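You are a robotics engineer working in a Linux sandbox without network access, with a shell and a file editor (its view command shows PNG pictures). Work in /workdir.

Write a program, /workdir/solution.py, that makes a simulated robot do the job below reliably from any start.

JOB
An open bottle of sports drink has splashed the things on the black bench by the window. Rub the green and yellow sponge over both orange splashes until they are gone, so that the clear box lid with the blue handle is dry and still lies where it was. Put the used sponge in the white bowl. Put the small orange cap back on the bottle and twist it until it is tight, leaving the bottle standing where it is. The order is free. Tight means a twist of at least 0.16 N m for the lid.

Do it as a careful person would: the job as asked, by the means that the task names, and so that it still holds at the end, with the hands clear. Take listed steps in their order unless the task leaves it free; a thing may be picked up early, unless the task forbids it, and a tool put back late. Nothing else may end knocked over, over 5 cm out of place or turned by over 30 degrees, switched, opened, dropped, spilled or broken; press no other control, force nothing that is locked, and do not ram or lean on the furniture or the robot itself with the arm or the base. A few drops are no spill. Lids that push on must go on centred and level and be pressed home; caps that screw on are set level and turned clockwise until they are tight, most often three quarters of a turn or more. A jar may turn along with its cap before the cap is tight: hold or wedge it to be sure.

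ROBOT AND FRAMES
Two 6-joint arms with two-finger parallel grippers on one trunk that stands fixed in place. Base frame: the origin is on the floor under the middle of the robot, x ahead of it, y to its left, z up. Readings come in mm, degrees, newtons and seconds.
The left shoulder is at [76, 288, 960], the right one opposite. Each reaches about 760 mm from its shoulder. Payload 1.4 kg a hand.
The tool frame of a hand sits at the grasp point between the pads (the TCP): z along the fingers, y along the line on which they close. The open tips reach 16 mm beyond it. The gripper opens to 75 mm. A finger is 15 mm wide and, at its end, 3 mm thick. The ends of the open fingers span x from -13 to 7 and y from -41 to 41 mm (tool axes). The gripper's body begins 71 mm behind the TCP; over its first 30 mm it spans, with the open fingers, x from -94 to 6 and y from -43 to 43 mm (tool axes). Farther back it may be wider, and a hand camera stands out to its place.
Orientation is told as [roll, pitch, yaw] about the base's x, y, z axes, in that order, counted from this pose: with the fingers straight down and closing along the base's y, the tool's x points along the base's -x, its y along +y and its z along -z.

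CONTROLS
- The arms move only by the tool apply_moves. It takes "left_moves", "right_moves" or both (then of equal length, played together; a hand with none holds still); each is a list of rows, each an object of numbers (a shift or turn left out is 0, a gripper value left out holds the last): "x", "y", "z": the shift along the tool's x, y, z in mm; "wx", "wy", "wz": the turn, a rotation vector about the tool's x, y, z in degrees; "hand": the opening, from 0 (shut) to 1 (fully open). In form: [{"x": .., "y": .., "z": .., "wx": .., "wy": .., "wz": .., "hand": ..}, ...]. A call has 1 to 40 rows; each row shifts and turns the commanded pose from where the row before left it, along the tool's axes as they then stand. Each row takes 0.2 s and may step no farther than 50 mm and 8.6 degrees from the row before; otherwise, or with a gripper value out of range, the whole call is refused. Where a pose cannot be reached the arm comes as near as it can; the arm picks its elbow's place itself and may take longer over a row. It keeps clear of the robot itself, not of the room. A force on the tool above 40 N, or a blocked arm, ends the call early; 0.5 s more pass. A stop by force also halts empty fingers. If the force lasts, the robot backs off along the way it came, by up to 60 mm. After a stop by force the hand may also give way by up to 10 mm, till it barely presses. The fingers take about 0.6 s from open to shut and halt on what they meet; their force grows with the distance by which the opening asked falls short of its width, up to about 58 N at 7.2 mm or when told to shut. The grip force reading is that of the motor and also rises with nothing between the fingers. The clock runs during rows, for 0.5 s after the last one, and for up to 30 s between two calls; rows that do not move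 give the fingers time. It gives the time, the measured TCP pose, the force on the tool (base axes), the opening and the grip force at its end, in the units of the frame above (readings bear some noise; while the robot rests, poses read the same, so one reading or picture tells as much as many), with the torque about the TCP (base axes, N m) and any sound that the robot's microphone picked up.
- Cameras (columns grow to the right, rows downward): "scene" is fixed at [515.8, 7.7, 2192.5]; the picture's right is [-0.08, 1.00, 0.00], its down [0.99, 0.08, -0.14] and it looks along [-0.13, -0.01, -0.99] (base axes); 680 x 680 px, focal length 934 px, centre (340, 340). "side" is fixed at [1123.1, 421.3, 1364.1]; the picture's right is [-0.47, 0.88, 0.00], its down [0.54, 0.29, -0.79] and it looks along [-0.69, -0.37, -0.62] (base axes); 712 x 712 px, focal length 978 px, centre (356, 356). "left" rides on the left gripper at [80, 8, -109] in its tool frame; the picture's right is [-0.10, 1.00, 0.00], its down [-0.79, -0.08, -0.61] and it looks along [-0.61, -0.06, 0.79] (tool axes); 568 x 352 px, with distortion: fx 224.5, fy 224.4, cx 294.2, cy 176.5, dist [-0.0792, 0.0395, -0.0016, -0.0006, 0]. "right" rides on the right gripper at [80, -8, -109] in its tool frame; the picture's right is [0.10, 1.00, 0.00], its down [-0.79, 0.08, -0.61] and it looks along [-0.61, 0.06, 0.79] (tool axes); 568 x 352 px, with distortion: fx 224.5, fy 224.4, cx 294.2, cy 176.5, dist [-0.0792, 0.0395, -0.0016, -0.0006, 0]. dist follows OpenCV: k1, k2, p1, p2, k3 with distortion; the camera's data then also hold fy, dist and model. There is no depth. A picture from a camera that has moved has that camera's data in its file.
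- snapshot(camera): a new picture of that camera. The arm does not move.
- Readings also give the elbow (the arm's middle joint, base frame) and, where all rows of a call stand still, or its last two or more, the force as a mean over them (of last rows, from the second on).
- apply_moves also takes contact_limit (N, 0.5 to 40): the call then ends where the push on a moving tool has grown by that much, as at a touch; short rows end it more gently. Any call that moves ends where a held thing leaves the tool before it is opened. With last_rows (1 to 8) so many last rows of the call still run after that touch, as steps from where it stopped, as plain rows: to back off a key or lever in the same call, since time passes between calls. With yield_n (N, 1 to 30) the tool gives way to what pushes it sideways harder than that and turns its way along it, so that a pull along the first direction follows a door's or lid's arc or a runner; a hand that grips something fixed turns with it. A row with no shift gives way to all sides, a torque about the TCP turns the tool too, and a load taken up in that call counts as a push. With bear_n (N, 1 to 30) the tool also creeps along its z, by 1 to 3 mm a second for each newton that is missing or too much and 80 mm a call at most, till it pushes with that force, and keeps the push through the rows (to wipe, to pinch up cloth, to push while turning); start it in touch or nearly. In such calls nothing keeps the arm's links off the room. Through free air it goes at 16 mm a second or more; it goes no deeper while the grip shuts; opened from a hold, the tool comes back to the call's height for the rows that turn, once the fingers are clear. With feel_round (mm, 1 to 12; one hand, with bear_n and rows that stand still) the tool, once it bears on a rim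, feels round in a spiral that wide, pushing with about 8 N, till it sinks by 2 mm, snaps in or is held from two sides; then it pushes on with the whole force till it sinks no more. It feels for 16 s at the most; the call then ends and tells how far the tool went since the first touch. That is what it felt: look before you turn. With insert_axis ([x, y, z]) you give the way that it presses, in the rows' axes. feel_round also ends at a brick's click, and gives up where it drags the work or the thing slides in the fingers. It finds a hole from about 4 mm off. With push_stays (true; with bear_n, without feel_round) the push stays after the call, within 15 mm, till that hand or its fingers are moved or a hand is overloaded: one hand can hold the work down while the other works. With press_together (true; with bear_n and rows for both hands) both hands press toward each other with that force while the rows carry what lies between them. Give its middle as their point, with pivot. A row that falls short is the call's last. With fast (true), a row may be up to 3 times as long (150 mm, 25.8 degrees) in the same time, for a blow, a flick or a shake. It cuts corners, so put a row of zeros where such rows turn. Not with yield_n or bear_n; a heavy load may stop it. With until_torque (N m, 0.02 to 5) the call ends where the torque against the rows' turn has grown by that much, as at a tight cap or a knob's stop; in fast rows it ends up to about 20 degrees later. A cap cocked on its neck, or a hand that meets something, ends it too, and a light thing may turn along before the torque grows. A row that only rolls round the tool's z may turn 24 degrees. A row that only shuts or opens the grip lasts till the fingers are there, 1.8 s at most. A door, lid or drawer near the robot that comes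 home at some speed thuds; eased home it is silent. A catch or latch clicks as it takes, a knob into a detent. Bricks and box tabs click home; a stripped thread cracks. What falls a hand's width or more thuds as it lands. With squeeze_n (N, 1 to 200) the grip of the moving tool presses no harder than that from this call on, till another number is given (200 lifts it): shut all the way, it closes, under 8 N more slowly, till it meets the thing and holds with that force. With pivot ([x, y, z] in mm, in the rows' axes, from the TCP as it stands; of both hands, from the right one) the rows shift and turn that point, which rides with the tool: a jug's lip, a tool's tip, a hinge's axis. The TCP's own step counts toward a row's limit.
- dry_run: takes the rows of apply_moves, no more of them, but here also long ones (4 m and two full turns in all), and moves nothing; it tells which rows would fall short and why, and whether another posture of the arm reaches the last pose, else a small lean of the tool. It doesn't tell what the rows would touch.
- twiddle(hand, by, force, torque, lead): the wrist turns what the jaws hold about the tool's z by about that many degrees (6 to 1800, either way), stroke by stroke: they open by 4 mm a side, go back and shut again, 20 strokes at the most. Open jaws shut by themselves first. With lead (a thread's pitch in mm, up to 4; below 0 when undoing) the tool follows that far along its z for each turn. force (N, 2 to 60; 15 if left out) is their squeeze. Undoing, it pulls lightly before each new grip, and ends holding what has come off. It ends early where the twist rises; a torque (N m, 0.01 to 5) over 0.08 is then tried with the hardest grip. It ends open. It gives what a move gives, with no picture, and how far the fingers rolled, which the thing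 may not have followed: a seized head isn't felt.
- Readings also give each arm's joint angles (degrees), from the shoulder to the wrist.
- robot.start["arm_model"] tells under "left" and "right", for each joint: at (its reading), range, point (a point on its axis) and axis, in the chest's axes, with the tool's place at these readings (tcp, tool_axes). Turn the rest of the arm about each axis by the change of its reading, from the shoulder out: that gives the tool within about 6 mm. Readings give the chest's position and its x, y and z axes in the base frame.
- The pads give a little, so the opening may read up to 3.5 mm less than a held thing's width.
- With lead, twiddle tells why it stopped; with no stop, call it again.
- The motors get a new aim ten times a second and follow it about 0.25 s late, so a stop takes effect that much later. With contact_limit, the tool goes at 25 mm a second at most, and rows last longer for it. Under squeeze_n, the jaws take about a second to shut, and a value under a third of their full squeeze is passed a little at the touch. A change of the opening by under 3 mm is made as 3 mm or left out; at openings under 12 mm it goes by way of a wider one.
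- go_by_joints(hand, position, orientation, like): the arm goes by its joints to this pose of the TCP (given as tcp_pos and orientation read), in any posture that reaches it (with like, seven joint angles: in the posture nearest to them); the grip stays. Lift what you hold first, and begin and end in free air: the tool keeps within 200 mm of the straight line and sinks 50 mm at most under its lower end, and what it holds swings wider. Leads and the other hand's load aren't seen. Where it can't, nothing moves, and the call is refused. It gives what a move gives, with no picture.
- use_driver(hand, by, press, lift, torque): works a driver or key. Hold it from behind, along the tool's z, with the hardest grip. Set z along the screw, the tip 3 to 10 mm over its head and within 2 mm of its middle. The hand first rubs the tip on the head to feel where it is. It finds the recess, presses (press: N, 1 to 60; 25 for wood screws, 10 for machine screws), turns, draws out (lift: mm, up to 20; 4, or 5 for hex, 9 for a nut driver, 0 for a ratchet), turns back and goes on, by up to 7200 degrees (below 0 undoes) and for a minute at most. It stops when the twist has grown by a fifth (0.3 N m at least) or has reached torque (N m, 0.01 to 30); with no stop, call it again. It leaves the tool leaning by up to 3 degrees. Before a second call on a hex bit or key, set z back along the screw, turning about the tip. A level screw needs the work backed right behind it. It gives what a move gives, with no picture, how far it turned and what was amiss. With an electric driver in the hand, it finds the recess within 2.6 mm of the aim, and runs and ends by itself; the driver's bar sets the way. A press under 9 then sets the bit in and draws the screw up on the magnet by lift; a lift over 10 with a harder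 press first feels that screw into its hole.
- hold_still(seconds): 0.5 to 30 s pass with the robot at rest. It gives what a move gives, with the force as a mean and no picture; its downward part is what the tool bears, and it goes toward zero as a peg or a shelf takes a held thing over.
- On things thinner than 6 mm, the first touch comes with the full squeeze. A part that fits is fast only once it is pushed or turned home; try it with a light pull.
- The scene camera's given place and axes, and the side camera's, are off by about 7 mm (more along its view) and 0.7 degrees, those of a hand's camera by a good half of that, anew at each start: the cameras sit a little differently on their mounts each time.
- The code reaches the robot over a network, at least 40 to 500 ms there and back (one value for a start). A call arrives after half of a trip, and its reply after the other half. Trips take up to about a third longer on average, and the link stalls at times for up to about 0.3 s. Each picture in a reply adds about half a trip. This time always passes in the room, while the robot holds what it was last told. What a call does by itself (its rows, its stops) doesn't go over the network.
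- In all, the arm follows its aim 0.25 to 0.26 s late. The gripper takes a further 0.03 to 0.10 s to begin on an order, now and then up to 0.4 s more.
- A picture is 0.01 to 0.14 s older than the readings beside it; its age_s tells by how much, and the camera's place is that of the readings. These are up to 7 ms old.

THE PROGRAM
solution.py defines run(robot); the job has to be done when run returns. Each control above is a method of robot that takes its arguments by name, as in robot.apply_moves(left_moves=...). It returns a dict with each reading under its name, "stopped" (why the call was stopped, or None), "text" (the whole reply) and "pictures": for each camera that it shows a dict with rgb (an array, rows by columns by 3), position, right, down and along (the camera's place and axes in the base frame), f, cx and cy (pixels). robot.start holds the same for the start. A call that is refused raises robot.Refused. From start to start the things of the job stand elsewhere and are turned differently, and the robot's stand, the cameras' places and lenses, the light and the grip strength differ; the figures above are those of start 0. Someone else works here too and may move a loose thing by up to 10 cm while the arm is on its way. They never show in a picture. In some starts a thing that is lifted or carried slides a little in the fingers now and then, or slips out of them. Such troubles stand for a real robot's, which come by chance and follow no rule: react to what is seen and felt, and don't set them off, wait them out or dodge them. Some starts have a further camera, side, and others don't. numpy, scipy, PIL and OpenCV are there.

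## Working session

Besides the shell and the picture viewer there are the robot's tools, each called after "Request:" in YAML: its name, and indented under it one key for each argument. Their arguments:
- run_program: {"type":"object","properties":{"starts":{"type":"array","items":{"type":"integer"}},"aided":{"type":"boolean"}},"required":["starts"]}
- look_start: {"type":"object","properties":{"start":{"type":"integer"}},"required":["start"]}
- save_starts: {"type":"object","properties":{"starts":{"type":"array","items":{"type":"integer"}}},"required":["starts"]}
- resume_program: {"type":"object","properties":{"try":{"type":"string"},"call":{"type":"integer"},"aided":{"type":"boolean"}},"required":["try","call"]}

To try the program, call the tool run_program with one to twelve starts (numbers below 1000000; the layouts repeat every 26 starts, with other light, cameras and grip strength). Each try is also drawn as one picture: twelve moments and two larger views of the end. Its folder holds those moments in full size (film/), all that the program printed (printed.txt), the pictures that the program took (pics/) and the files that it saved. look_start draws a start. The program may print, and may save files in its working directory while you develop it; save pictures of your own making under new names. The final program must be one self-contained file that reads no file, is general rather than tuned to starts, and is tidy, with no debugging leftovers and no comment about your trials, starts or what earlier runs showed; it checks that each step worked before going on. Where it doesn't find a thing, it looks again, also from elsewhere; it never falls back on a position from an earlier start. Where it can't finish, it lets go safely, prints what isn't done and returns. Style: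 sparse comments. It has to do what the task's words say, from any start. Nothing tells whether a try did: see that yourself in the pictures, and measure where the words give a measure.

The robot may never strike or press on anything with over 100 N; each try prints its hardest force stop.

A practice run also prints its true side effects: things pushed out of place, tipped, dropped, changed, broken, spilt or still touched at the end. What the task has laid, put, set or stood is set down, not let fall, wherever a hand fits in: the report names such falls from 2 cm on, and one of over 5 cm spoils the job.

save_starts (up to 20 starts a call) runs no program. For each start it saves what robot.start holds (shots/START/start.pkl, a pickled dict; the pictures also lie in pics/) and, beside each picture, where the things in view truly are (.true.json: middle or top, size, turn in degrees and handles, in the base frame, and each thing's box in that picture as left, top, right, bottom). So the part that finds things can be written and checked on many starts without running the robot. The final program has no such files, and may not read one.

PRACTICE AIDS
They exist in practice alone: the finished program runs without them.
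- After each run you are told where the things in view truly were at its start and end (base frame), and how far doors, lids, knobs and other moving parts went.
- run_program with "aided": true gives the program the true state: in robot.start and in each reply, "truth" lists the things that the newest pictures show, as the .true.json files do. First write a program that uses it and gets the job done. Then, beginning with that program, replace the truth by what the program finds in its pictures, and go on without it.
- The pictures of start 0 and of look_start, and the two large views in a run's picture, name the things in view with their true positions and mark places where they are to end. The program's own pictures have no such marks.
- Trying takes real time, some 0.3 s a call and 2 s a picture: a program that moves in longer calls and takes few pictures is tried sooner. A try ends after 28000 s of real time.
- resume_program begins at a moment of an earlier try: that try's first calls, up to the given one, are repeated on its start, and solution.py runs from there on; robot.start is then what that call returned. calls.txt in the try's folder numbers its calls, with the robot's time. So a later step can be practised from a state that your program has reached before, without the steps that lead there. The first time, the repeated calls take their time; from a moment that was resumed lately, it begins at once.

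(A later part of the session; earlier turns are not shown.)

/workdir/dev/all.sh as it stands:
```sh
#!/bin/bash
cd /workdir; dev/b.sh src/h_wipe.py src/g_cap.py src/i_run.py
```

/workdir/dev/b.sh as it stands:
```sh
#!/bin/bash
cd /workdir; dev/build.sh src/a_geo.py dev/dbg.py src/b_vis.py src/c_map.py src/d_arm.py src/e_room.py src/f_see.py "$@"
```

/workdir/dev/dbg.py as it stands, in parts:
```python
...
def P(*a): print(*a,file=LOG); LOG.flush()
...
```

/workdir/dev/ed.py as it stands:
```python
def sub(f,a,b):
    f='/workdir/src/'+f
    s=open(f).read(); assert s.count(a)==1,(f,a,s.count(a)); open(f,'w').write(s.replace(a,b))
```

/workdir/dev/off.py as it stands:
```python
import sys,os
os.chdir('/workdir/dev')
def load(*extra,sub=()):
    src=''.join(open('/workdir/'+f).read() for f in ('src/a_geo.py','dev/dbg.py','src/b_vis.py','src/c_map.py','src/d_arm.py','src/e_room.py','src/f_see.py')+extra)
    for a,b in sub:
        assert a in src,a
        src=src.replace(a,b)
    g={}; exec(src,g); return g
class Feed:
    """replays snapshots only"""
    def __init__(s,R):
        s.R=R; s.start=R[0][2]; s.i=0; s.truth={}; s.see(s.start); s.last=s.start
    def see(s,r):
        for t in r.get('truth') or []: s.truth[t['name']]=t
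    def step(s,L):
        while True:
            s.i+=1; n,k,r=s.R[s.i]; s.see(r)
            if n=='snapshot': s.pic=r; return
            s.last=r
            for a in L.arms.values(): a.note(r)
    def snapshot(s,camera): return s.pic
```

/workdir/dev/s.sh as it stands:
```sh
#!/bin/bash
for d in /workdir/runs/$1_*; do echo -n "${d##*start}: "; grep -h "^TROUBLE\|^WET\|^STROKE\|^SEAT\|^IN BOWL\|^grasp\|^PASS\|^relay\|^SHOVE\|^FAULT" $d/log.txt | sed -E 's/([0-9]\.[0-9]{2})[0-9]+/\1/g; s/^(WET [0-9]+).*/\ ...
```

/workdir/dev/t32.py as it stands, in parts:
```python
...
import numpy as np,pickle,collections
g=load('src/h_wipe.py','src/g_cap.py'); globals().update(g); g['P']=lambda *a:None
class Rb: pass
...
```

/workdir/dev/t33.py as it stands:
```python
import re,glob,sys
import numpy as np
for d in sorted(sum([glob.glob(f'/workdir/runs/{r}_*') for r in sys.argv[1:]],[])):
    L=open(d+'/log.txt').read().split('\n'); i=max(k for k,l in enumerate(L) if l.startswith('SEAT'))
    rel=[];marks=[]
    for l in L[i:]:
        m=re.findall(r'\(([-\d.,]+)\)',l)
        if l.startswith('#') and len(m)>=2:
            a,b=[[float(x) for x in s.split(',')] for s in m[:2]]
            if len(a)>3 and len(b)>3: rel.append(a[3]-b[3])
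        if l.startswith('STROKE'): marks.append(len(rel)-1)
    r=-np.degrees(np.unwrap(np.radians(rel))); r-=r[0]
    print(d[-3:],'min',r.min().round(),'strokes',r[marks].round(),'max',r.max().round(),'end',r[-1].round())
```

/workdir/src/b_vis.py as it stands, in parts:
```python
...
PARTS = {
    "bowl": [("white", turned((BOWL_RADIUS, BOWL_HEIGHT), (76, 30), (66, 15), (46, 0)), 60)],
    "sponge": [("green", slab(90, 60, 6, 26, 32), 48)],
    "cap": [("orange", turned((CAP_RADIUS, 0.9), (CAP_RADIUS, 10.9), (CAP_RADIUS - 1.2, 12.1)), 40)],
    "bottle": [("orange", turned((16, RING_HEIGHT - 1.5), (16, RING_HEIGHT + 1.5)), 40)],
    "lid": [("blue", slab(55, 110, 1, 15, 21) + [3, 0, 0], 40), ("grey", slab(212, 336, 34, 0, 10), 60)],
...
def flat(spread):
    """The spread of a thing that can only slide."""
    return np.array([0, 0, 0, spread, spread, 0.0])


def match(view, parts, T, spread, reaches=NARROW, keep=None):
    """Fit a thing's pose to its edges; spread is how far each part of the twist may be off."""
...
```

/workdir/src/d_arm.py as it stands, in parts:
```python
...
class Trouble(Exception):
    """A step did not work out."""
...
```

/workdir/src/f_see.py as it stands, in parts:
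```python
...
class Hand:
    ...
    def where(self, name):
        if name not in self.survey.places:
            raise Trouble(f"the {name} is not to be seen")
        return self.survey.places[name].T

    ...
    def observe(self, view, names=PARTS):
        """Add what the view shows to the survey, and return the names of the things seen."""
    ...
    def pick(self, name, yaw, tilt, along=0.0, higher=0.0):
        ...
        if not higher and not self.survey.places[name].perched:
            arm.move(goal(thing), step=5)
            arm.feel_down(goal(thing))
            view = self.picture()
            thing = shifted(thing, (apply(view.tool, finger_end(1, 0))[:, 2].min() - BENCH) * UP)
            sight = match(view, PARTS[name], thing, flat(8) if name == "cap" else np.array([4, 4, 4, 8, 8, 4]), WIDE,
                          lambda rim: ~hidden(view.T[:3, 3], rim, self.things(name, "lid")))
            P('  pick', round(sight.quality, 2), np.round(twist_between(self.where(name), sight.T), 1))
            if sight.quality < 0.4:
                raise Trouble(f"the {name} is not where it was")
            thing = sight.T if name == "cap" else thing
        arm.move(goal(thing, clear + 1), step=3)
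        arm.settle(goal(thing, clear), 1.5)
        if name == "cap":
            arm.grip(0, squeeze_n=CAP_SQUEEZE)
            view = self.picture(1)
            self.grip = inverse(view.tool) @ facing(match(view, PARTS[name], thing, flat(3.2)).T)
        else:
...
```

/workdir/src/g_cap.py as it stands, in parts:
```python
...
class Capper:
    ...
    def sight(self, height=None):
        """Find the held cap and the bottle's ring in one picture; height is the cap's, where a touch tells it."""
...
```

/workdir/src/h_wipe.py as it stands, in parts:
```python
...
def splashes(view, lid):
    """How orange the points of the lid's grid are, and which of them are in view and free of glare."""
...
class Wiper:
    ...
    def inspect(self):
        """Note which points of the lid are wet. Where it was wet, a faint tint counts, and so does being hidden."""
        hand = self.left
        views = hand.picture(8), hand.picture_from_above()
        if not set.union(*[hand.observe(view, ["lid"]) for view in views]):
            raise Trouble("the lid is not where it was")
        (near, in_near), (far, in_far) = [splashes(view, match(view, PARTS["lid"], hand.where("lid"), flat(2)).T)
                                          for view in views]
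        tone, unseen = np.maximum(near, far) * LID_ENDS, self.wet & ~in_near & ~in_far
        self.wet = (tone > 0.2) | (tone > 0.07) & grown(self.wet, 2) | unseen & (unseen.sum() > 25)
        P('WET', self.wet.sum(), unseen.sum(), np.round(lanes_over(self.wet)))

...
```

```bash
cd /workdir; python - <<'E'
import sys; sys.path.insert(0,'dev')
from ed import sub
sub('h_wipe.py','''        if not set.union(*[hand.observe(view, ["lid"]) for view in views]):
            raise Trouble("the lid is not where it was")
        (near, in_near), (far, in_far) = [splashes(view, match(view, PARTS["lid"], hand.where("lid"), flat(2)).T)
                                          for view in views]
''','''        seen = set.union(*[hand.observe(view, ["lid"]) for view in views])
        fits = [match(view, PARTS["lid"], hand.where("lid"), flat(2)) for view in views]
        P('   lid fits', [round(fit.quality, 2) for fit in fits])
        if not seen and max(fit.quality for fit in fits) < 0.25:
            raise Trouble("the lid is not where it was")
        (near, in_near), (far, in_far) = [splashes(fit.view, fit.T) for fit in fits]
''')
sub('f_see.py','''            if sight.quality < 0.4:
                raise Trouble(f"the {name} is not where it was")''','''            if sight.quality < (0.4 if name == "cap" else 0.25):
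                raise Trouble(f"the {name} is not where it was")''')
E
echo cap tone; grep -h "^recentre" runs/03[2-9]_*/log.txt | awk '{print $NF}' | sort -n | head -12 | tr '\n' ' '; echo; echo cap quality; grep -h "^recentre" runs/03[2-9]_*/log.txt | awk '{print $2}' | sort -n | head -12 | tr '\n' ' '; echo; echo first tone; for d in runs/03[2-9]_*; do grep -m1 "tone left" $d/log.txt | sed -E 's/[][]//g' | awk '{print $5}'; done | sort -n | tr '\n' ' '; echo; echo dry tone;  for d in runs/03[36-9]_*; do [ -f $d/log.txt ] && grep -B2 "^WET 0" $d/log.txt | grep tone | sed -E 's/[][]//g' | awk '{printf "%s%s ", substr($2,1,1),$6}'; done; echo; grep -h "^fingers" runs/03[2-9]_*/log.txt | awk '{printf "%.2f\n", $4}' | sort -n | head -20 | tr '\n' ' '
```

```text
cap tone
-0.09 0.41 0.43 0.43 0.44 0.44 0.44 0.44 0.45 0.45 0.45 0.46 
cap quality
0.0 0.42 0.48 0.5 0.56 0.56 0.6 0.6 0.62 0.65 0.65 0.65 
first tone
0.39 0.39 0.4 0.41 0.41 0.41 0.41 0.41 0.41 0.41 0.41 0.41 0.42 0.42 0.42 0.42 0.42 0.42 0.42 0.42 0.43 0.43 0.43 0.43 0.43 0.43 0.43 0.44 0.44 0.44 0.44 0.44 0.44 0.44 0.44 0.44 0.44 0.44 0.44 0.45 0.45 0.45 0.45 0.45 0.45 0.45 0.45 0.45 0.45 0.45 0.46 0.46 0.46 0.46 
dry tone
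l0.07 s0.03 l0.03 s0.09 l0.05 s0.01 l0.06 s0.03 l0.05 s0.07 l0.06 s0.04 l0.04 s0.08 l0.04 s0.09 l0.06 s0.02 l0.06 s0.07 l0.07 s0.08 l0.06 s0.06 l0.05 s0.02 l0.07 s0.02 l0.04 s0.07 l0.04 s0.08 l0.08 s0.02 l0.04 s0.02 l0.06 s0.01 l0.03 s0.1 l0.06 s0.02 l0.04 s0.02 l0.05 s0.02 l0.04 s0.07 l0.06 s0.03 l0.02 s0.03 l0.07 s0.02 l0.09 s0.01 l0.05 s0.09 l0.07 s0.02 
0.62 0.63 0.66 0.71 0.71 0.71 0.72 0.72 0.73 0.73 0.73 0.73 0.74 0.74 0.75 0.75 0.76 0.76 0.78 0.79 grep: runs/038_start1001/log.txt: No such file or directory
grep: runs/038_start1042/log.txt: No such file or directory
grep: runs/038_start1083/log.txt: No such file or directory
grep: runs/038_start1124/log.txt: No such file or directory
grep: runs/038_start1165/log.txt: No such file or directory
grep: runs/038_start1206/log.txt: No such file or directory
grep: runs/038_start1247/log.txt: No such file or directory
grep: runs/038_start1288/log.txt: No such file or directory
```

```bash
cd /workdir; for d in runs/03[2-9]_*; do [ -f $d/log.txt ] && grep -h "^fingers" $d/log.txt | awk -v d=${d##*start} '{printf "%s %s %.2f ", (NR%2?d:""),(NR%2?$2:""),$4; if(NR%2==0) print ""}'; done | awk '{m=($3>$4?$3:$4); print m,$0}' | sort -n | head -8; grep -h "   sight" runs/03[3-9]_*/log.txt | awk '{print $4}' | sort -n | head -30 | tr '\n' ' '; echo; for d in runs/03[3679]_*; do echo -n "$(grep -c ^SEAT $d/log.txt) "; done; grep -v "pred\|cand\|snap" runs/039_start1329/log.txt | grep -A70 -m1 "^SEAT" | cut -c1-190
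```

```text
0.93 116 right 0.71   0.93 
0.94 115 left 0.94   0.79 
0.96 137 right 0.78   0.96 
0.96 274 right 0.73   0.96 
0.96 283 left 0.96   0.93 
0.96 298 left 0.93   0.96 
0.96 298 right 0.91   0.96 
0.96 304 left 0.89   0.96 
0 0 6 8 13 14 15 15 16 16 16 16 17 17 17 17 17 17 17 17 17 17 17 18 18 18 18 18 18 18 
2 2 2 2 2 2 2 2 1 2 2 1 2 2 2 1 2 2 2 2 2 4 2 2 2 4 2 2 2 2 SEAT 0 [ 1.8 -0.8 -0.2]
   sight 0.92 -1.9 20 [-0.2 -0.2  0.2] [-0.6 -1.8]
#172  r 8  t324 [505.5 -322.4 673.7] [5.3 -16.7 83] F [3.1 -1.2 -3] M [0.03 0.03 -0.03] op 30.7 32.5  (504,-317,664,153,0) (503,-317,546,-160,0) 
#173  r 8  t327 [521.1 -324.4 684.4] [15.2 -15.6 80.3] F [-0.5 0.8 2.2] M [-0.02 -0.01 -0.01] op 30.7 32.6  (519,-319,675,153,9) (503,-317,546,-160,0) 
   sight 1.0 0.4 24 [ 0.  -0.  -0.1] [ 6.1 -0.1]
#175  r 2  t328 [517.1 -322.6 674.4] [17.3 -15.4 79.9] F [8.3 -1.3 -1.9] M [-0.02 0.07 0] op 30.7 32.4  (517,-319,668,153,10) (503,-317,546,-160,0) 
#176  r 6  t330 [525.9 -323.7 686.6] [15.4 -15.8 80.2] F [-8.1 1 2.7] M [-0.01 -0.01 0] op 30.7 32.2  (510,-318,674,153,10) (503,-317,546,-160,0) 
   start [14.4  0.4 14. ]
#177  r 13  t334 [516.1 -324.1 680.1] [14.6 -15.6 80.5] F [-2 0 1.8] M [0.03 0.05 0.02] op 30.7 32.6  (510,-319,667,153,9) (503,-317,546,-160,0) 
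   hooked [ 4.4 -0.5  7.9]
#178  r 3  t335 [509.8 -322.5 673.3] [16.5 -15.6 80] F [-11.6 1.1 3.3] M [-0.01 -0.07 0.06] op 30.7 32.2  (504,-318,660,153,11) (503,-317,547,-160,0) 
   bear [-2.5  0.9  0.6]
#179  r 3  t336 [510 -322.7 669.5] [11.3 -16.5 81.4] F [-10.5 1.8 2.5] M [0.04 -0.11 -0.01] op 30.7 32.2  (504,-317,657,153,6) (503,-317,547,-158,0) 
   bear [-1.2  0.7 -1.4]
#180  r 3  t338 [511.3 -323.4 669.5] [8.1 -16.5 82.1] F [5.7 -0.4 1.8] M [0.06 0.01 0.04] op 30.7 32.3  (509,-318,659,153,3) (502,-317,546,-158,0) 
   bear [ 0.8  0.  -0.3]
#181  r 3  t339 [510.1 -323 668.8] [5.1 -16.7 83.1] F [2.5 -0.9 2.4] M [0.08 -0.02 0] op 30.7 32.7  (509,-318,659,153,0) (502,-317,546,-158,0) 
   bear [0.2 0.4 0.2]
#182  r 3  t341 [509.8 -322.8 668.9] [4.8 -16.8 83.1] F [7.4 -1.1 2.6] M [0.09 0.03 0.06] op 30.7 31.8  (509,-318,659,153,0) (502,-317,546,-158,0) 
   bear [-0.   0.6  0.4]
SEAT 1 [-0.   0.6  0.4]
   sight 0.92 -1.3 19 [ 0.1  0.5 -0.4] [-6.6  1.1]
#184  r 8  t344 [508 -322.7 674.3] [5.2 -16.7 83.1] F [2.3 -0.7 -1.1] M [-0.02 -0.05 0] op 30.7 32.4  (507,-319,665,153,0) (502,-317,546,-158,0) 
#185  r 7  t346 [519.8 -323.8 684.9] [15.4 -15.7 80.3] F [0.1 -0.1 2.6] M [0.01 -0.01 0] op 30.7 31.8  (519,-320,675,153,9) (502,-317,546,-158,0) 
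   sight 1.0 0.1 25 [-0.2 -0.   0. ] [8.5 1.2]
#187  r 5  t348 [518.3 -322.8 673.3] [17.3 -15.5 79.8] F [9 -0.9 -2.2] M [0.04 0.05 0.05] op 30.7 32.8  (512,-319,665,153,10) (502,-317,546,-158,0) 
#188  r 7  t350 [526.1 -323.6 684.8] [15.6 -15.5 80.2] F [-6.7 0.3 0.1] M [-0.01 -0.07 0] op 30.7 32.5  (507,-319,673,153,10) (502,-317,546,-158,0) 
#189  r 5  t352 [526.4 -322.7 685.9] [15.8 -15.7 80.1] F [1.1 -0.7 -0.4] M [0.02 0.02 0.02] op 30.5 32.1  (507,-319,674,156,10) (502,-317,546,-158,0) 
   start [12.9 -0.4 12.7]
#190  r 13  t356 [512.8 -322.4 678] [15.5 -15.5 80.2] F [-12.1 1.4 3.3] M [0.03 -0.04 -0.01] op 30.5 32.1  (505,-319,665,156,10) (502,-317,546,-158,0) 
   hooked [-1.2 -0.8  5.2]
#191  r 3  t357 [512.4 -321.5 672.7] [16.5 -15.7 80] F [9.8 -0.9 0.8] M [-0.02 0.02 0] op 30.5 32.4  (505,-318,659,156,11) (502,-317,546,-158,0) 
   bear [-1.9  0.2 -0.4]
#192  r 3  t359 [513.7 -321.1 669.2] [10.6 -16.3 81.8] F [-8.3 1.8 1.3] M [0.02 -0.11 -0.02] op 30.5 31.8  (503,-317,655,157,6) (502,-317,547,-158,0) 
   bear [ 0.7  0.6 -1.9]
#193  r 3  t360 [514.3 -322.5 669.6] [8.1 -16.4 82.2] F [3.9 -0.2 3.3] M [0.02 -0.04 0.01] op 30.5 31.9  (512,-318,659,156,3) (502,-317,546,-158,0) 
   bear [ 1.9 -0.8 -0.6]
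#194  r 3  t362 [512.8 -321.2 668.7] [4.8 -16.7 83.2] F [4.4 -1.8 2.3] M [0.07 -0.03 0.02] op 30.5 32.3  (512,-318,660,156,1) (502,-317,546,-158,0) 
   bear [ 1.   0.5 -0.3]
#195  r 3  t363 [512.3 -322.1 668.6] [4.9 -16.6 83.1] F [-5.5 0.3 5.9] M [0.06 0.04 -0.07] op 30.5 31.4  (512,-318,660,156,1) (502,-317,547,-158,0) 
   bear [ 0.5 -0.5 -0.4]
SEAT 2 [ 0.5 -0.5 -0.4]
   sight 1.0 -1.1 18 [ 0.1 -1.2  0.4] [-8.7 -1.4]
#197  r 8  t366 [509.4 -321.7 674.8] [5.4 -16.6 82.9] F [3.8 -0.6 -3.3] M [0.01 0.03 -0.03] op 30.5 31.6  (508,-318,665,156,1) (502,-317,546,-158,0) 
#198  r 6  t368 [518.8 -321.7 683.4] [16 -15.6 80.3] F [2.5 -0.9 0.8] M [-0.03 0.09 0] op 30.5 31.6  (533,-319,682,159,8) (502,-317,546,-158,0) 
   sight 0.92 2.5 8 [-0.1 -0.1 -0.1] [-3.5 -4. ]
#200  r 5  t370 [515.4 -322.8 680.2] [16.3 -15.5 80.1] F [2.2 -0.5 -1.3] M [0 0 0] op 30.5 31.8  (506,-318,666,159,12) (502,-317,546,-158,0) 
   start [10.1 -0.4  7.4]
#201  r 13  t374 [508.5 -322.1 674.9] [15.2 -15.6 80.3] F [4.9 -0.3 -0.4] M [-0.02 0.08 0.07] op 30.5 31.9  (503,-318,661,159,11) (502,-317,547,-158,0) 
   hooked [ 3.2 -0.   2.6]
#202  r 3  t375 [508 -321.3 668.5] [15.4 -16 80.3] F [3 -1.1 2] M [0.01 -0.27 -0.03] op 30.5 32.3  (504,-317,655,159,11) (503,-317,547,-158,0) 
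   bear [ 2.6  0.9 -3.8]
#203  r 3  t377 [505.7 -321.6 666.1] [11.1 -16.4 81.5] F [-6.7 1.4 1.7] M [0.05 -0.1 -0.03] op 30.5 32.3  (503,-317,654,159,7) (503,-317,547,-158,0) 
   bear [ 1.2  0.4 -4.7]
#204  r 3  t378 [504.3 -321.5 664.9] [8.1 -16.7 82.4] F [3.5 0.1 2.8] M [0.05 -0.03 -0.02] op 30.5 32.2  (502,-317,654,159,4) (502,-317,546,-158,0) 
   bear [ 0.5  0.5 -4.8]
#205  r 3  t380 [502 -321.3 663.5] [5.5 -17 83.1] F [2.9 0.6 1.3] M [0.09 -0.02 -0.01] op 30.5 32.1  (501,-316,653,159,1) (500,-317,547,-158,1) 
   bear [-1.3  0.6 -5.2]
#206  r 3  t381 [501.5 -320.5 663.3] [5.2 -16.9 83.2] F [-3.8 -0.2 5.2] M [0.12 -0.11 -0.02] op 30.5 31.8  (501,-317,653,159,1) (500,-317,547,-158,1) 
   bear [-1.7  1.4 -5.2]
SEAT 3 [-1.7  1.4 -5.2]
   sight 0.96 1.9 16 [-0.1  1.3 -1.3] [-2.   1.2]
#208 go_by_joints r 0 {'hand': 'right', 'position': [501.5, -320.5, 663.3], 'orientation': [5.2, -16.9, 83.2], 'like': [-3.5, 67.1, 0.0, 74.6, 42.8, 72.9, -88.2]} t382 [502.7 -320.6 663.3] [
#209  r 4  t384 [497.4 -321.3 662.6] [5.8 -16.7 83] F [-4.7 -0.5 26.4] M [0.13 -0.81 0.12] op 30.5 32.0  (501,-317,653,160,1) (500,-318,547,-157,1) 
#210  r 2  t385 [495.3 -321.5 661.9] [6.1 -16.6 83] F [-1.1 -0.1 27.8] M [0.16 -0.79 0.06] op 30.5 31.5  (501,-318,653,160,1) (500,-318,547,-157,0) 
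#211  r 2  t386 [494.7 -321.2 661.3] [6.3 -16.6 82.9] F [-2.5 0.1 27.9] M [0.16 -0.81 0.05] op 30.5 32.0  (501,-318,653,160,1) (500,-318,547,-157,0) 
#212  r 2  t388 [493.6 -323.6 661.7] [6.2 -15.8 75] F [1.2 -0.7 26.7] M [0.06 -0.78 0.06] op 30.5 31.9  (500,-318,653,152,0) (500,-318,547,-157,0) 
#213  r 2  t389 [492.2 -323.1 661.1] [6 -15.1 67.4] F [2.2 0.3 25.7] M [0.14 -0.54 0.17] op 30.5 31.7  (499,-318,653,145,0) (499,-318,546,-157,0) 
#214  r 2  t390 [491 -322.6 660.6] [6 -14.5 60] F [1.9 -0.2 26.9] M [0.14 -0.51 0.15] op 30.5 32.3  (499,-318,653,137,0) (499,-318,546,-157,0) 
#215  r 2  t392 [489.9 -322.8 660.3] [5.6 -13.9 52.6] F [2.6 0.6 26.1] M [0.03 -0.46 0.15] op 30.5 32.2  (499,-318,653,130,0) (499,-318,546,-157,0) 
#216  r 2  t393 [488.1 -321.3 659.7] [5.3 -13.3 45.1] F [-2.8 -0.6 26.5] M [0.1 -0.52 0.11] op 30.5 32.2  (499,-318,653,122,0) (499,-318,546,-157,0) 
```

```bash
cd /workdir; dev/all.sh; python -c "print([26*k+l for k,l in zip(range(80,90),(3,20,9,5,4,8,19,1,12,2))])"
```

```text
1563 solution.py
[2083, 2126, 2141, 2163, 2188, 2218, 2255, 2263, 2300, 2316]
```

Request:
run_program:
  starts: [2083,2126,2141,2163,2188,2218,2255,2263,2300,2316]
  aided: true

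```text
start 2083: the program ran to its end; ended at 463 s after 283 calls; force stops 0; side effects: none; picture: runs/040_start2083/film.png
truly, at the start (base frame, mm): sponge middle [448.0, 71.0, 456.0]; plastic bowl middle [451.0, -83.0, 463.0], turned 1.0 degrees; orange sports drink bottle middle [503.0, -317.0, 546.0], turned -159.0 degrees; lid middle [580.0, -200.0, 447.0], turned 90.0 degrees
truly, at the end (base frame, mm): sponge middle [452.0, -80.0, 463.0]; plastic bowl middle [451.0, -83.0, 463.0], turned 1.0 degrees; orange sports drink bottle middle [497.0, -316.0, 546.0], turned -176.0 degrees; lid middle [497.0, -316.0, 650.0], turned -69.0 degrees; bench box carry handle middle [533.0, 330.0, 458.0], turned to -0.0 degrees (shut 0.0, open 92.0); box lid middle [520.0, 330.0, 447.0], turned 90.0 degrees
truly, parts that move: bench box carry handle turns from 0 (shut) to 92 (open) degrees: -0 at the start, -0 to -0 on the way, -0 at the end; bench box right latch turns from 0 (shut) to 150 (open) degrees: 148 at the start, 148 to 148 on the way, 148 at the end; bench box left latch turns from 0 (shut) to 150 (open) degrees: 148 at the start, 148 to 148 on the way, 148 at the end
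The cap is on, turned by 287 degrees and twisted with 0.27 N m.

start 2126: the program ran to its end; ended at 482 s after 274 calls; force stops 0; side effects: none; picture: runs/040_start2126/film.png
truly, at the start (base frame, mm): sponge middle [488.0, 95.0, 456.0]; plastic bowl middle [519.0, -69.0, 463.0], turned -177.0 degrees; orange sports drink bottle middle [493.0, -288.0, 546.0], turned -12.0 degrees; bench box right latch middle [346.0, 650.0, 559.0], turned to 148.0 degrees (shut 0.0, open 150.0); storage box middle [520.0, 650.0, 520.0], turned -180.0 degrees
truly, at the end (base frame, mm): sponge middle [520.0, -66.0, 463.0]; plastic bowl middle [519.0, -69.0, 463.0], turned -177.0 degrees; orange sports drink bottle middle [489.0, -288.0, 546.0], turned -22.0 degrees; lid middle [489.0, -288.0, 650.0], turned -121.0 degrees; bench box right latch middle [346.0, 650.0, 559.0], turned to 148.0 degrees (shut 0.0, open 150.0); bench box carry handle middle [533.0, 330.0, 458.0], turned to -0.0 degrees (shut 0.0, open 92.0); box lid middle [520.0, 330.0, 447.0], turned 90.0 degrees
truly, parts that move: bench box right latch turns from 0 (shut) to 150 (open) degrees: 148 at the start, 148 to 148 on the way, 148 at the end; bench box carry handle turns from 0 (shut) to 92 (open) degrees: -0 at the start, -0 to -0 on the way, -0 at the end; bench box left latch turns from 0 (shut) to 150 (open) degrees: 148 at the start, 148 to 148 on the way, 148 at the end
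The cap is on, turned by 272 degrees and twisted with 0.24 N m.

start 2141: the program ran to its end; ended at 423 s after 247 calls; force stops 0; side effects: none; picture: runs/040_start2141/film.png
truly, at the start (base frame, mm): sponge middle [439.0, 28.0, 456.0]; plastic bowl middle [452.0, -124.0, 463.0], turned 172.0 degrees; orange sports drink bottle middle [406.0, -277.0, 546.0], turned -30.0 degrees; lid middle [480.0, -250.0, 447.0], turned 90.0 degrees
truly, at the end (base frame, mm): sponge middle [460.0, -129.0, 465.0]; plastic bowl middle [455.0, -127.0, 463.0], turned 173.0 degrees; orange sports drink bottle middle [407.0, -276.0, 546.0], turned -47.0 degrees; lid middle [407.0, -276.0, 650.0], turned -80.0 degrees; bench box right latch middle [247.0, 600.0, 559.0], turned to 148.0 degrees (shut 0.0, open 150.0); bench box carry handle middle [433.0, 280.0, 458.0], turned to -0.0 degrees (shut 0.0, open 92.0); box lid middle [420.0, 280.0, 447.0], turned 90.0 degrees; storage box middle [420.0, 600.0, 520.0], turned 180.0 degrees
truly, parts that move: bench box carry handle turns from 0 (shut) to 92 (open) degrees: -0 at the start, -0 to -0 on the way, -0 at the end; bench box right latch turns from 0 (shut) to 150 (open) degrees: 148 at the start, 148 to 148 on the way, 148 at the end; bench box left latch turns from 0 (shut) to 150 (open) degrees: 148 at the start, 148 to 148 on the way, 148 at the end
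The cap is on, turned by 292 degrees and twisted with 0.23 N m.

start 2163: the program ran to its end; ended at 395 s after 273 calls; force stops 0; side effects: none; picture: runs/040_start2163/film.png
truly, at the start (base frame, mm): sponge middle [491.0, 133.0, 456.0]; plastic bowl middle [489.0, -27.0, 463.0], turned -87.0 degrees; orange sports drink bottle middle [407.0, -173.0, 546.0], turned -3.0 degrees; lid middle [530.0, -150.0, 447.0], turned 90.0 degrees
truly, at the end (base frame, mm): sponge middle [494.0, -30.0, 464.0]; plastic bowl middle [492.0, -30.0, 463.0], turned -86.0 degrees; orange sports drink bottle middle [403.0, -173.0, 546.0], turned -11.0 degrees; lid middle [403.0, -173.0, 650.0], turned -145.0 degrees; bench box carry handle middle [483.0, 380.0, 458.0], turned to -0.0 degrees (shut 0.0, open 92.0); box lid middle [470.0, 380.0, 447.0], turned 90.0 degrees
truly, parts that move: bench box carry handle turns from 0 (shut) to 92 (open) degrees: -0 at the start, -0 to -0 on the way, -0 at the end; bench box left latch turns from 0 (shut) to 150 (open) degrees: 148 at the start, 148 to 148 on the way, 148 at the end
The cap is on, turned by 282 degrees and twisted with 0.34 N m.

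start 2188: the program ran to its end; ended at 510 s after 267 calls; force stops 1, the hardest at 40 N; side effects: none; picture: runs/040_start2188/film.png
truly, at the start (base frame, mm): sponge middle [538.0, 97.0, 456.0]; plastic bowl middle [498.0, -68.0, 463.0], turned 87.0 degrees; orange sports drink bottle middle [437.0, -240.0, 546.0], turned -115.0 degrees
truly, at the end (base frame, mm): sponge middle [499.0, -68.0, 463.0]; plastic bowl middle [498.0, -68.0, 463.0], turned 87.0 degrees; orange sports drink bottle middle [436.0, -240.0, 546.0], turned -121.0 degrees; lid middle [436.0, -240.0, 650.0], turned -51.0 degrees; bench box carry handle middle [483.0, 330.0, 458.0], turned to -0.0 degrees (shut 0.0, open 92.0); box lid middle [470.0, 330.0, 447.0], turned 90.0 degrees
truly, parts that move: bench box carry handle turns from 0 (shut) to 92 (open) degrees: -0 at the start, -0 to -0 on the way, -0 at the end; bench box left latch turns from 0 (shut) to 150 (open) degrees: 148 at the start, 148 to 148 on the way, 148 at the end; bench box right latch turns from 0 (shut) to 150 (open) degrees: 148 at the start, 148 to 148 on the way, 148 at the end
Interrupted: stopped in row 3 (left hand): the force on the tool passed its limit at 40 N (the readings are from after the stop); the commanded pose is now the measured one.
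The cap is on, turned by 277 degrees and twisted with 0.29 N m.

start 2218: the program ran to its end; ended at 360 s after 239 calls; force stops 0; side effects: none; picture: runs/040_start2218/film.png
truly, at the start (base frame, mm): sponge middle [473.0, 145.0, 456.0]; plastic bowl middle [476.0, -17.0, 463.0], turned -86.0 degrees; orange sports drink bottle middle [386.0, -278.0, 546.0], turned 110.0 degrees
truly, at the end (base frame, mm): sponge middle [476.0, -17.0, 463.0]; plastic bowl middle [476.0, -17.0, 463.0], turned -86.0 degrees; orange sports drink bottle middle [381.0, -277.0, 546.0], turned 102.0 degrees; lid middle [381.0, -277.0, 650.0], turned 172.0 degrees; bench box carry handle middle [433.0, 380.0, 458.0], turned to -0.0 degrees (shut 0.0, open 92.0); box lid middle [420.0, 380.0, 447.0], turned 90.0 degrees
truly, parts that move: bench box carry handle turns from 0 (shut) to 92 (open) degrees: -0 at the start, -0 to -0 on the way, -0 at the end; bench box left latch turns from 0 (shut) to 150 (open) degrees: 148 at the start, 148 to 148 on the way, 148 at the end
The cap is on, turned by 280 degrees and twisted with 0.29 N m.

start 2255: the program ran to its end; ended at 343 s after 239 calls; force stops 0; side effects: none; picture: runs/040_start2255/film.png
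truly, at the start (base frame, mm): sponge middle [492.0, 99.0, 456.0]; plastic bowl middle [394.0, -59.0, 463.0], turned -91.0 degrees; orange sports drink bottle middle [373.0, -312.0, 546.0], turned 81.0 degrees; bench box right latch middle [297.0, 650.0, 559.0], turned to 148.0 degrees (shut 0.0, open 150.0); storage box middle [470.0, 650.0, 520.0], turned -180.0 degrees; lid middle [530.0, -200.0, 447.0], turned 90.0 degrees; bench box carry handle middle [483.0, 330.0, 458.0], turned to -0.0 degrees (shut 0.0, open 92.0); box lid middle [470.0, 330.0, 447.0], turned 90.0 degrees; bench box left latch middle [643.0, 650.0, 559.0], turned to 148.0 degrees (shut 0.0, open 150.0)
truly, at the end (base frame, mm): sponge middle [403.0, -64.0, 465.0]; plastic bowl middle [397.0, -62.0, 463.0], turned -92.0 degrees; orange sports drink bottle middle [370.0, -312.0, 546.0], turned 74.0 degrees; lid middle [370.0, -312.0, 650.0], turned -105.0 degrees; bench box carry handle middle [483.0, 330.0, 458.0], turned to -0.0 degrees (shut 0.0, open 92.0); box lid middle [470.0, 330.0, 447.0], turned 90.0 degrees; bench box right latch middle [297.0, 650.0, 559.0], turned to 148.0 degrees (shut 0.0, open 150.0)
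truly, parts that move: bench box right latch turns from 0 (shut) to 150 (open) degrees: 148 at the start, 148 to 148 on the way, 148 at the end; bench box carry handle turns from 0 (shut) to 92 (open) degrees: -0 at the start, -0 to -0 on the way, -0 at the end; bench box left latch turns from 0 (shut) to 150 (open) degrees: 148 at the start, 148 to 148 on the way, 148 at the end
The cap is on, turned by 276 degrees and twisted with 0.23 N m.

start 2263: the program ran to its end; ended at 361 s after 239 calls; force stops 0; side effects: none; picture: runs/040_start2263/film.png
truly, at the start (base frame, mm): sponge middle [452.0, 90.0, 456.0]; plastic bowl middle [448.0, -61.0, 463.0], turned 94.0 degrees; orange sports drink bottle middle [367.0, -222.0, 546.0], turned -173.0 degrees; lid middle [530.0, -200.0, 447.0], turned 90.0 degrees
truly, at the end (base frame, mm): sponge middle [447.0, -61.0, 463.0]; plastic bowl middle [447.0, -60.0, 463.0], turned 94.0 degrees; orange sports drink bottle middle [364.0, -223.0, 546.0], turned -177.0 degrees; lid middle [364.0, -223.0, 650.0], turned -55.0 degrees; bench box carry handle middle [483.0, 330.0, 458.0], turned to -0.0 degrees (shut 0.0, open 92.0); box lid middle [470.0, 330.0, 447.0], turned 90.0 degrees
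truly, parts that move: bench box carry handle turns from 0 (shut) to 92 (open) degrees: -0 at the start, -0 to -0 on the way, -0 at the end; bench box left latch turns from 0 (shut) to 150 (open) degrees: 148 at the start, 148 to 148 on the way, 148 at the end; bench box right latch turns from 0 (shut) to 150 (open) degrees: 148 at the start, 148 to 148 on the way, 148 at the end
The cap is on, turned by 274 degrees and twisted with 0.28 N m.

start 2300: the program ran to its end; ended at 369 s after 261 calls; force stops 0; side effects: none; picture: runs/040_start2300/film.png
truly, at the start (base frame, mm): sponge middle [470.0, 50.0, 456.0]; plastic bowl middle [477.0, -106.0, 463.0], turned -84.0 degrees; orange sports drink bottle middle [379.0, -306.0, 546.0], turned -130.0 degrees; bench box right latch middle [297.0, 600.0, 559.0], turned to 148.0 degrees (shut 0.0, open 150.0); storage box middle [470.0, 600.0, 520.0], turned -180.0 degrees; lid middle [530.0, -250.0, 447.0], turned 90.0 degrees; bench box left latch middle [643.0, 600.0, 559.0], turned to 148.0 degrees (shut 0.0, open 150.0)
truly, at the end (base frame, mm): sponge middle [485.0, -105.0, 465.0]; plastic bowl middle [478.0, -107.0, 463.0], turned -84.0 degrees; orange sports drink bottle middle [373.0, -306.0, 546.0], turned -133.0 degrees; lid middle [373.0, -306.0, 650.0], turned -79.0 degrees; bench box right latch middle [297.0, 600.0, 559.0], turned to 148.0 degrees (shut 0.0, open 150.0); bench box carry handle middle [483.0, 280.0, 458.0], turned to -0.0 degrees (shut 0.0, open 92.0); box lid middle [470.0, 280.0, 447.0], turned 90.0 degrees
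truly, parts that move: bench box right latch turns from 0 (shut) to 150 (open) degrees: 148 at the start, 148 to 148 on the way, 148 at the end; bench box left latch turns from 0 (shut) to 150 (open) degrees: 148 at the start, 148 to 148 on the way, 148 at the end; bench box carry handle turns from 0 (shut) to 92 (open) degrees: -0 at the start, -0 to -0 on the way, -0 at the end
Interrupted: the sponge is not where it was.
The cap is on, turned by 274 degrees and twisted with 0.25 N m.

start 2316: the program ran to its end; ended at 414 s after 268 calls; force stops 0; side effects: none; picture: runs/040_start2316/film.png
truly, at the start (base frame, mm): sponge middle [447.0, 146.0, 456.0]; plastic bowl middle [441.0, -18.0, 463.0], turned 92.0 degrees; orange sports drink bottle middle [397.0, -209.0, 546.0], turned 55.0 degrees
truly, at the end (base frame, mm): sponge middle [441.0, -17.0, 463.0]; plastic bowl middle [441.0, -18.0, 463.0], turned 92.0 degrees; orange sports drink bottle middle [394.0, -209.0, 546.0], turned 42.0 degrees; lid middle [394.0, -209.0, 650.0], turned -63.0 degrees; bench box carry handle middle [483.0, 380.0, 458.0], turned to -0.0 degrees (shut 0.0, open 92.0); box lid middle [470.0, 380.0, 447.0], turned 90.0 degrees
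truly, parts that move: bench box carry handle turns from 0 (shut) to 92 (open) degrees: -0 at the start, -0 to -0 on the way, -0 at the end; bench box right latch turns from 0 (shut) to 150 (open) degrees: 148 at the start, 148 to 148 on the way, 148 at the end; bench box left latch turns from 0 (shut) to 150 (open) degrees: 148 at the start, 148 to 148 on the way, 148 at the end
The cap is on, turned by 282 degrees and twisted with 0.31 N m.
```

```bash
cd /workdir; dev/s.sh 040; python dev/t33.py 040; grep -v "pred\|cand" runs/040_start2188/log.txt | grep -B14 -A3 "^TROUBLE" | cut -c1-250; echo; grep -v "pred\|cand" runs/040_start2300/log.txt | grep -B16 -A3 "^TROUBLE" | cut -c1-200
```

```text
2083: WET 943;g left [46. 30. 0. 0.] 22 8;WET 1233;WET 0;B 0.17 -0.02;g 44.8 10 35;relay 53.8 [ 437.00 -231.31 ];g 54.2 -40 15;s;s;st 165 0.0;st 274 0.0;st 287 0.27;

2126: WET 933;g left [347. 45. -12. 0.] 14 11;WET 1274;WET 0;B 0.12 -0.01;g 36.04 10 30;relay 54.2 [ 408.83 -197.14];g 54.4 30 15;s;s;st 165 0.0;st 259 0.0;st 272 0.24;

2141: WET 1000;g left [ 7. 45. 0. 0.] 14 14;WET 1264;WET 0;B 0.14 -0.0;g 29.78 -30 0;s;st 166 0.0;st 261 0.0;st 279 0.21;st 292 0.23;

2163: WET 661;g left [297. 30. 0. 0.] 15 15;WET 1233;WET 0;B 0.22 0.01;g 30.54 70 40;relay 50.04 [ 524.74 -180.30];g 51.21 30 20;s;s;st 165 0.0;st 269 0.0;st 282 0.34;

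2188: WET 955;g left [346. 40. 0. 0.] 11 11;TROUBLE stopped in row 3 (left hand): the force on the t;g left [346. 35. 0. 0.] 11 11;WET 1288;WET 0;B 0.17 0.0;g 37.59 -40 20;s;s;st 167 0.0;st 265 0.0;st 277 0.29;

2218: WET 930;g left [36. 25. 0. 0.] 19 16;WET 1227;WET 0;B 0.23 -0.0;g 48.69 90 20;s;s;st 165 0.0;st 268 0.0;st 280 0.29;

2255: WET 750;g left [273. 15. 0. 0.] 12 12;WET 1185;WET 0;B 0.27 0.01;g 52.5 0 20;s;s;st 167 0.0;st 258 0.0;st 276 0.23;

2263: WET 978;g left [ 7. 25. 0. 0.] 17 16;WET 1243;WET 0;B 0.22 -0.01;g 51.9 -30 20;s;s;st 167 0.0;st 262 0.0;st 274 0.28;

2300: WET 962;g left [270. 40. -12. 0.] 10 10;TROUBLE the sponge is not where it was;g left [272. 40. -12. 0.] 10 10;WET 1293;WET 0;B 0.14 -0.02;g 54.6 -20 15;s;s;st 166 0.0;st 262 0.0;st 274 0.25;

2316: WET 912;g left [345. 20. 0. 0.] 19 17;WET 1226;WET 0;B 0.23 -0.02;g 46.78 -20 25;relay 54.4 [ 520.18 -224.18];g 54.4 30 15;s;s;st 167 0.0;st 270 0.0;st 282 0.31;

083 min 0.0 strokes [164. 263. 266.] max 266.0 end 266.0
126 min 0.0 strokes [166. 259. 266.] max 267.0 end 266.0
141 min 0.0 strokes [165. 260. 271. 272.] max 273.0 end 272.0
163 min 0.0 strokes [164. 263. 270.] max 270.0 end 270.0
188 min -1.0 strokes [167. 262. 269.] max 269.0 end 269.0
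218 min -1.0 strokes [164. 264. 269.] max 270.0 end 269.0
255 min 0.0 strokes [167. 258. 270.] max 270.0 end 270.0
263 min 0.0 strokes [165. 261. 270.] max 271.0 end 270.0
300 min 0.0 strokes [166. 259. 270.] max 270.0 end 270.0
316 min 0.0 strokes [166. 267. 270.] max 270.0 end 270.0
   tone scene [0.37 0.41 0.42 0.42] 0.26 102.0
WET 955 0 [-100. -106.]
grasp left [346.  40.   0.   0.] 11 11
#21  l 16  t45 [526.1 98.6 772.6] [-2 -41 -12.7] F [2.5 -1.3 0.6] M [-0.04 0.09 0.04] op 75.0 0.0  (538,97,456) (498,-68,463,87,0) 
#22  l 10  t48 [524.5 99.3 564.6] [-1.8 -41 -12.9] F [-2.7 0.9 4.9] M [0.03 0.04 0] op 75.0 0.0  (538,97,456) (498,-68,463,87,0) 
#23 snap left
#24  l 6  t52 [523.3 97 499.8] [-2 -41.5 -12.5] F [-2.6 2 3.8] M [0.03 0.05 -0.04] op 75.0 0.0  (538,97,456) (498,-68,463,87,0) 
#25 snap left
#26  l 5  t55 [521.7 95.4 497.5] [-2.5 -41.4 -12.3] F [-2.9 2.4 4.5] M [0.05 0.03 -0.01] op 75.0 0.1  (538,97,456) (498,-68,463,87,0) 
#27  l 11  t58 [521.6 94.2 461.9] [-2.6 -41.8 -12.2] F [-3 0.5 4.1] M [-0.07 -0.03 -0.06] op 75.0 0.1  (538,97,456) (498,-68,463,87,0) 
#28  l 3  t60 [518.4 95.6 458] [-2.5 -41 -12.2] F [-5 1.9 9.9] M [-0.17 0.01 -0.1] op 75.0 0.0  (538,97,456) (498,-68,463,87,0) 
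   feel [-2.9  1.  -3.7]
#29  l 3  t61 [521.5 94.6 459] [-2.7 -41.3 -12] F [-0.2 -0.3 0.5] M [-0.04 -0.03 0.01] op 75.0 0.0 STOP stopped in row 3 (left hand): the force on the tool passed its limit at 40 N (the readings are from after the stop); the commanded pose is now the
#30 go_by_joints l 0 {'hand': 'left', 'position': [521.5, 94.6, 459.0], 'orientation': [-2.7, -41.3, -12.0], 'like': [25.1, 103.4, 0.0, 66.2, -30.6, 95.9, 9.8]} t62 [521.7 94.8 459.2] [-2.7 -41.3 -12] F [-0.9 0 0.4] M [0 0.02 0] op 75.0 0.1  (538,97,
TROUBLE stopped in row 3 (left hand): the force on the tool passed its limit at 40 N (the readings are from after the stop); the commanded pose is now the measured one
#31 hold_still r 0 {'seconds': 0.5} t64 [327.5 -329.1 847.1] [-0.1 0.7 -0.1] F [-0.7 -0.5 0.3] M [0.03 0.03 0.01] op 75.0 0.0  (538,97,456) (498,-68,463,87,0) ['stops so far: 1, the hardest at 40 N']
#32 go_by_joints l 0 {'hand': 'left', 'position': [521.6, 94.8, 459.1], 'orientation': [-2.7, -41.3, -12.0], 'like': [25.0, 103.4, 0.0, 66.2, -30.7, 95.9, 9.8]} t65 [521.6 94.8 459.1] [-2.7 -41.3 -12] F [0.7 -0.3 0.4] M [0.02 0.02 -0.01] op 75.0 0.1 
#33  l 1  t66 [521.6 94.8 459.1] [-2.7 -41.3 -12] F [-0.3 0.2 0.4] M [-0.01 0.01 -0.02] op 75.0 0.0  (538,97,456) (498,-68,463,87,0) ['stops so far: 1, the hardest at 40 N']

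WET 962 0 [-100. -108.]
grasp left [270.  40. -12.   0.] 10 10
#21  l 24  t35 [469.7 72.4 771.2] [1.3 -39.8 -92.2] F [-7.4 0.9 2.4] M [0.06 -0.02 0.08] op 75.0 0.1  (470,50,456) (477,-106,463,-84,0) 
#22  l 10  t38 [469.8 72.8 565.5] [1.4 -39.8 -92.4] F [-3.8 0.8 1.9] M [0.04 -0.02 0] op 75.0 0.1  (470,50,456) (477,-106,463,-84,0) 
#23 snap left
#24  l 6  t40 [471.2 72.5 500.3] [1.3 -39.9 -92.2] F [-5.2 1.8 4.2] M [-0.01 -0.05 -0.03] op 75.0 0.0  (470,50,456) (477,-106,463,-84,0) 
#25 snap left
#26  l 5  t41 [471.5 70.5 496.2] [1.1 -39.9 -92.1] F [-3.5 1.2 4.4] M [-0.01 -0.07 -0.02] op 75.0 0.1  (470,50,456) (477,-106,463,-84,0) 
#27  l 2  t42 [471.8 71 496.2] [1.1 -39.9 -92] F [-1.6 1.7 2.4] M [-0.02 -0.04 0] op 75.0 0.0  (470,50,456) (477,-106,463,-84,0) 
#28  l 11  t45 [471.7 70.9 459.2] [0.8 -39.9 -91.8] F [-2.7 1.5 4] M [0 0.02 -0.02] op 75.0 0.1  (470,50,456) (477,-106,463,-84,0) 
#29  l 3  t46 [467.8 72.6 456.2] [0.4 -40.1 -91.3] F [2.6 -0.8 1.6] M [0.09 0.14 -0.04] op 75.0 0.0  (470,50,456) (477,-106,463,-84,0) 
   feel [-3.   1.5 -3. ]
#30  l 3  t47 [467.7 72 456.2] [-0.1 -39.8 -91.1] F [-3.1 1.8 8.3] M [-0.05 -0.34 0.11] op 74.8 0.1  (470,50,456) (477,-106,463,-84,0) 
   feel [-3.1  0.9 -3. ]
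#31 snap left
  pick 0.21 [-0.6 -0.3  1.4 -1.4  1.9 -1.7]
TROUBLE the sponge is not where it was
#32 hold_still r 0 {'seconds': 0.5} t48 [330.3 -331.6 850.4] [-0.1 0.1 -0.1] F [-1.9 1.5 0.1] M [-0.02 -0.03 -0.01] op 75.0 0.1  (470,50,456) (477,-106,463,-84,0) 
#33 go_by_joints l 0 {'hand': 'left', 'position': [467.7, 72.0, 456.2], 'orientation': [-0.1, -39.8, -91.1], 'like': [20.8, 105.2, 0.0, 53.9, 5.3, 52.9, -65.1]} t49 [468.8 72 456.9] [0 -39.9 -91.1] F 
#34  l 1  t50 [468.8 72.1 456.8] [0 -39.9 -91.1] F [1.4 -1 -0.9] M [0.04 0 0.01] op 75.0 0.1  (470,50,456) (477,-106,463,-84,0) 
```

```bash
cd /workdir/dev; cat t28.py; python t28.py 040_start2188 left 24 31; python - <<'E'
import pickle
f=open('/workdir/runs/040_start2188/rec.pkl','rb')
for n in range(31):
    a,k,r=pickle.load(f)
    if n in(27,28,29): print(n,[{x:round(y,2) for x,y in row.items()} for row in k['left_moves']][-4:]); print(r['text'][:900] if n==29 else r['left_joint angles'])
E
```

```text
import pickle,numpy as np,sys
from off import load
g=load(); pose,Rotation,FD,Posture,tb=g['pose'],g['Rotation'],g['FINGERS_DOWN'],g['Posture'],g['twist_between']
np.set_printoptions(suppress=True,linewidth=200,precision=1)
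def recs(d):
    f=open(f'/workdir/runs/{d}/rec.pkl','rb')
    while True:
        try: yield pickle.load(f)
        except (EOFError,pickle.UnpicklingError): return
S=sys.argv[2]
def rd(r,s=S): return pose(r[s+'_tcp_pos'],Rotation.from_euler('xyz',r[s+'_orientation'],degrees=True).as_matrix()@FD)
for n,(name,k,r) in enumerate(recs(sys.argv[1])):
    if name=='start': C=rd(r); continue
    if name=='go_by_joints' and k['hand']==S: C=pose(k['position'],Rotation.from_euler('xyz',k['orientation'],degrees=True).as_matrix()@FD)
    if S+'_moves' in k:
        for row in k[S+'_moves']: C=C@pose([row[a] for a in 'xyz'],g['rot']([row[a] for a in ('wx','wy','wz')]))
        if int(sys.argv[3])<=n<=int(sys.argv[4]):
            print(n,r['time'],rd(r)[:3,3],'lead',tb(rd(r),C)[3:],'stretch %.0f %.0f'%(Posture(S,rd(r)).stretch,Posture(S,C).stretch),Posture(S,C).joints-Posture(S,rd(r)).joints,r[S+'_contact_force'],[x for x in r if x.startswith(('stopped in','left hand','right hand','heard'))])
            if len(sys.argv)>5: print('     joints',r[S+'_joint angles'],'mine',Posture(S,rd(r)).joints,'cmd',Posture(S,C).joints, [[round(v,1) for v in row.values()] for row in k[S+'_moves']][-3:] if n>242 else '')
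24 51.7 [523.3  97.  499.8] lead [-2.1 -0.8 -4.1] stretch 439 440 [-0.2  0.8 -0.4 -0.4  0.  -0.4] [-2.6, 2.0, 3.8] []
26 54.8 [521.7  95.4 497.5] lead [-2.9 -1.1 -4. ] stretch 440 440 [-0.3  0.7 -0.2 -0.5  0.3 -0.5] [-2.9, 2.4, 4.5] []
27 58.0 [521.6  94.2 461.9] lead [-4.4  1.6 -5.1] stretch 461 462 [-0.1  0.6 -0.4  0.5  0.3 -0.3] [-3.0, 0.5, 4.1] []
28 59.6 [518.4  95.6 458. ] lead [-16.7   7.1 -14.1] stretch 462 461 [-0.2  1.3  0.2  1.5  0.3 -0.2] [-5.0, 1.9, 9.9] []
29 61.1 [521.5  94.6 459. ] lead [-18.5   7.4 -18. ] stretch 463 464 [-0.2  2.  -0.3  1.1  0.3 -0.2] [-0.2, -0.3, 0.5] ['stopped in row 3 (left hand)']
27 [{'x': 2.61, 'y': 0.27, 'z': 2.96, 'wx': -0.06, 'wy': -0.03, 'wz': -0.06}, {'x': 1.66, 'y': -0.37, 'z': 1.73, 'wx': 0.04, 'wy': -0.01, 'wz': 0.04}, {'x': 0.79, 'y': 0.04, 'z': 0.89, 'wx': 0.0, 'wy': -0.01, 'wz': -0.0}, {'x': 0.18, 'y': -0.0, 'z': 0.31, 'wx': 0.0, 'wy': -0.02, 'wz': -0.0}]
[25.2, 102.8, 0.0, 67.3, -31.6, 96.1, 9.7]
28 [{'x': 7.49, 'y': 1.23, 'z': 0.11, 'wx': -0.16, 'wy': 0.98, 'wz': 0.08}, {'x': 6.79, 'y': 1.12, 'z': -0.54, 'wx': -0.12, 'wy': 0.97, 'wz': 0.11}, {'x': 6.79, 'y': 1.11, 'z': -0.51, 'wx': -0.12, 'wy': 0.97, 'wz': 0.11}]
[25.2, 103.3, 0.0, 66.8, -30.8, 96.0, 9.8]
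29 [{'x': 0.58, 'y': -0.26, 'z': 3.17, 'wx': 0.08, 'wy': -0.43, 'wz': -0.05}, {'x': 0.0, 'y': 0.0, 'z': -0.0, 'wx': -0.0, 'wy': 0.0, 'wz': 0.0}, {'x': 0.0, 'y': 0.0, 'z': -0.0, 'wx': -0.0, 'wy': 0.0, 'wz': 0.0}]
time: 61.1
left_tcp_pos: [521.5, 94.6, 459.0]
left_orientation: [-2.7, -41.3, -12.0]
left_contact_force: [-0.2, -0.3, 0.5]
left_mean force: [-10.49, 4.97, 17.57]
left_wrist_torque: [-0.04, -0.03, 0.01]
left_opening: 75.0
left_grasp_force: 0.0
left_joint angles: [25.1, 103.4, 0.0, 66.2, -30.6, 95.9, 9.8]
left_elbow: [311.0, 183.2, 899.0]
right_tcp_pos: [327.5, -329.1, 847.1]
right_orientation: [-0.1, 0.7, -0.1]
right_contact_force: [0.1, 0.6, 0.5]
right_mean force: [0.61, -0.83, 1.34]
right_wrist_torque: [0.02, -0.02, 0.01]
right_opening: 75.0
right_grasp_force: 0.1
right_joint angles: [-5.3, 17.0, 0.0, 116.6, 47.1, 90.1, -5.2]
right_elbow: [157.0, -308.9, 1212.9]
left joints allow a turn about the tool's z of: [130.0, -110.0]
chest position: [0.1, 0.1, 960.0]
chest axes: [[1.0, 0.0, 0.0], [0.0, 1.0, 0.0], [0.0, 0.0, 1.0]]
stops so far: 1, the hardest at 40 N
stopped in row 3 (left hand):
```

```bash
cd /workdir; python - <<'E'
import sys; sys.path.insert(0,'dev')
from ed import sub
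sub('f_see.py','''            if sight.quality < (0.4 if name == "cap" else 0.25):
''','''            seen_edge_on = name == "sponge" and tilt > 30
            if sight.quality < (0.4 if name == "cap" else 0.25) and not seen_edge_on:
''')
E
dev/all.sh; python -c "print([26*k+l for k,l in zip(range(120,130),(0,6,7,10,11,15,16,21,23,24))])"
```

```text
1564 solution.py
[3120, 3152, 3179, 3208, 3235, 3265, 3292, 3323, 3351, 3378]
```

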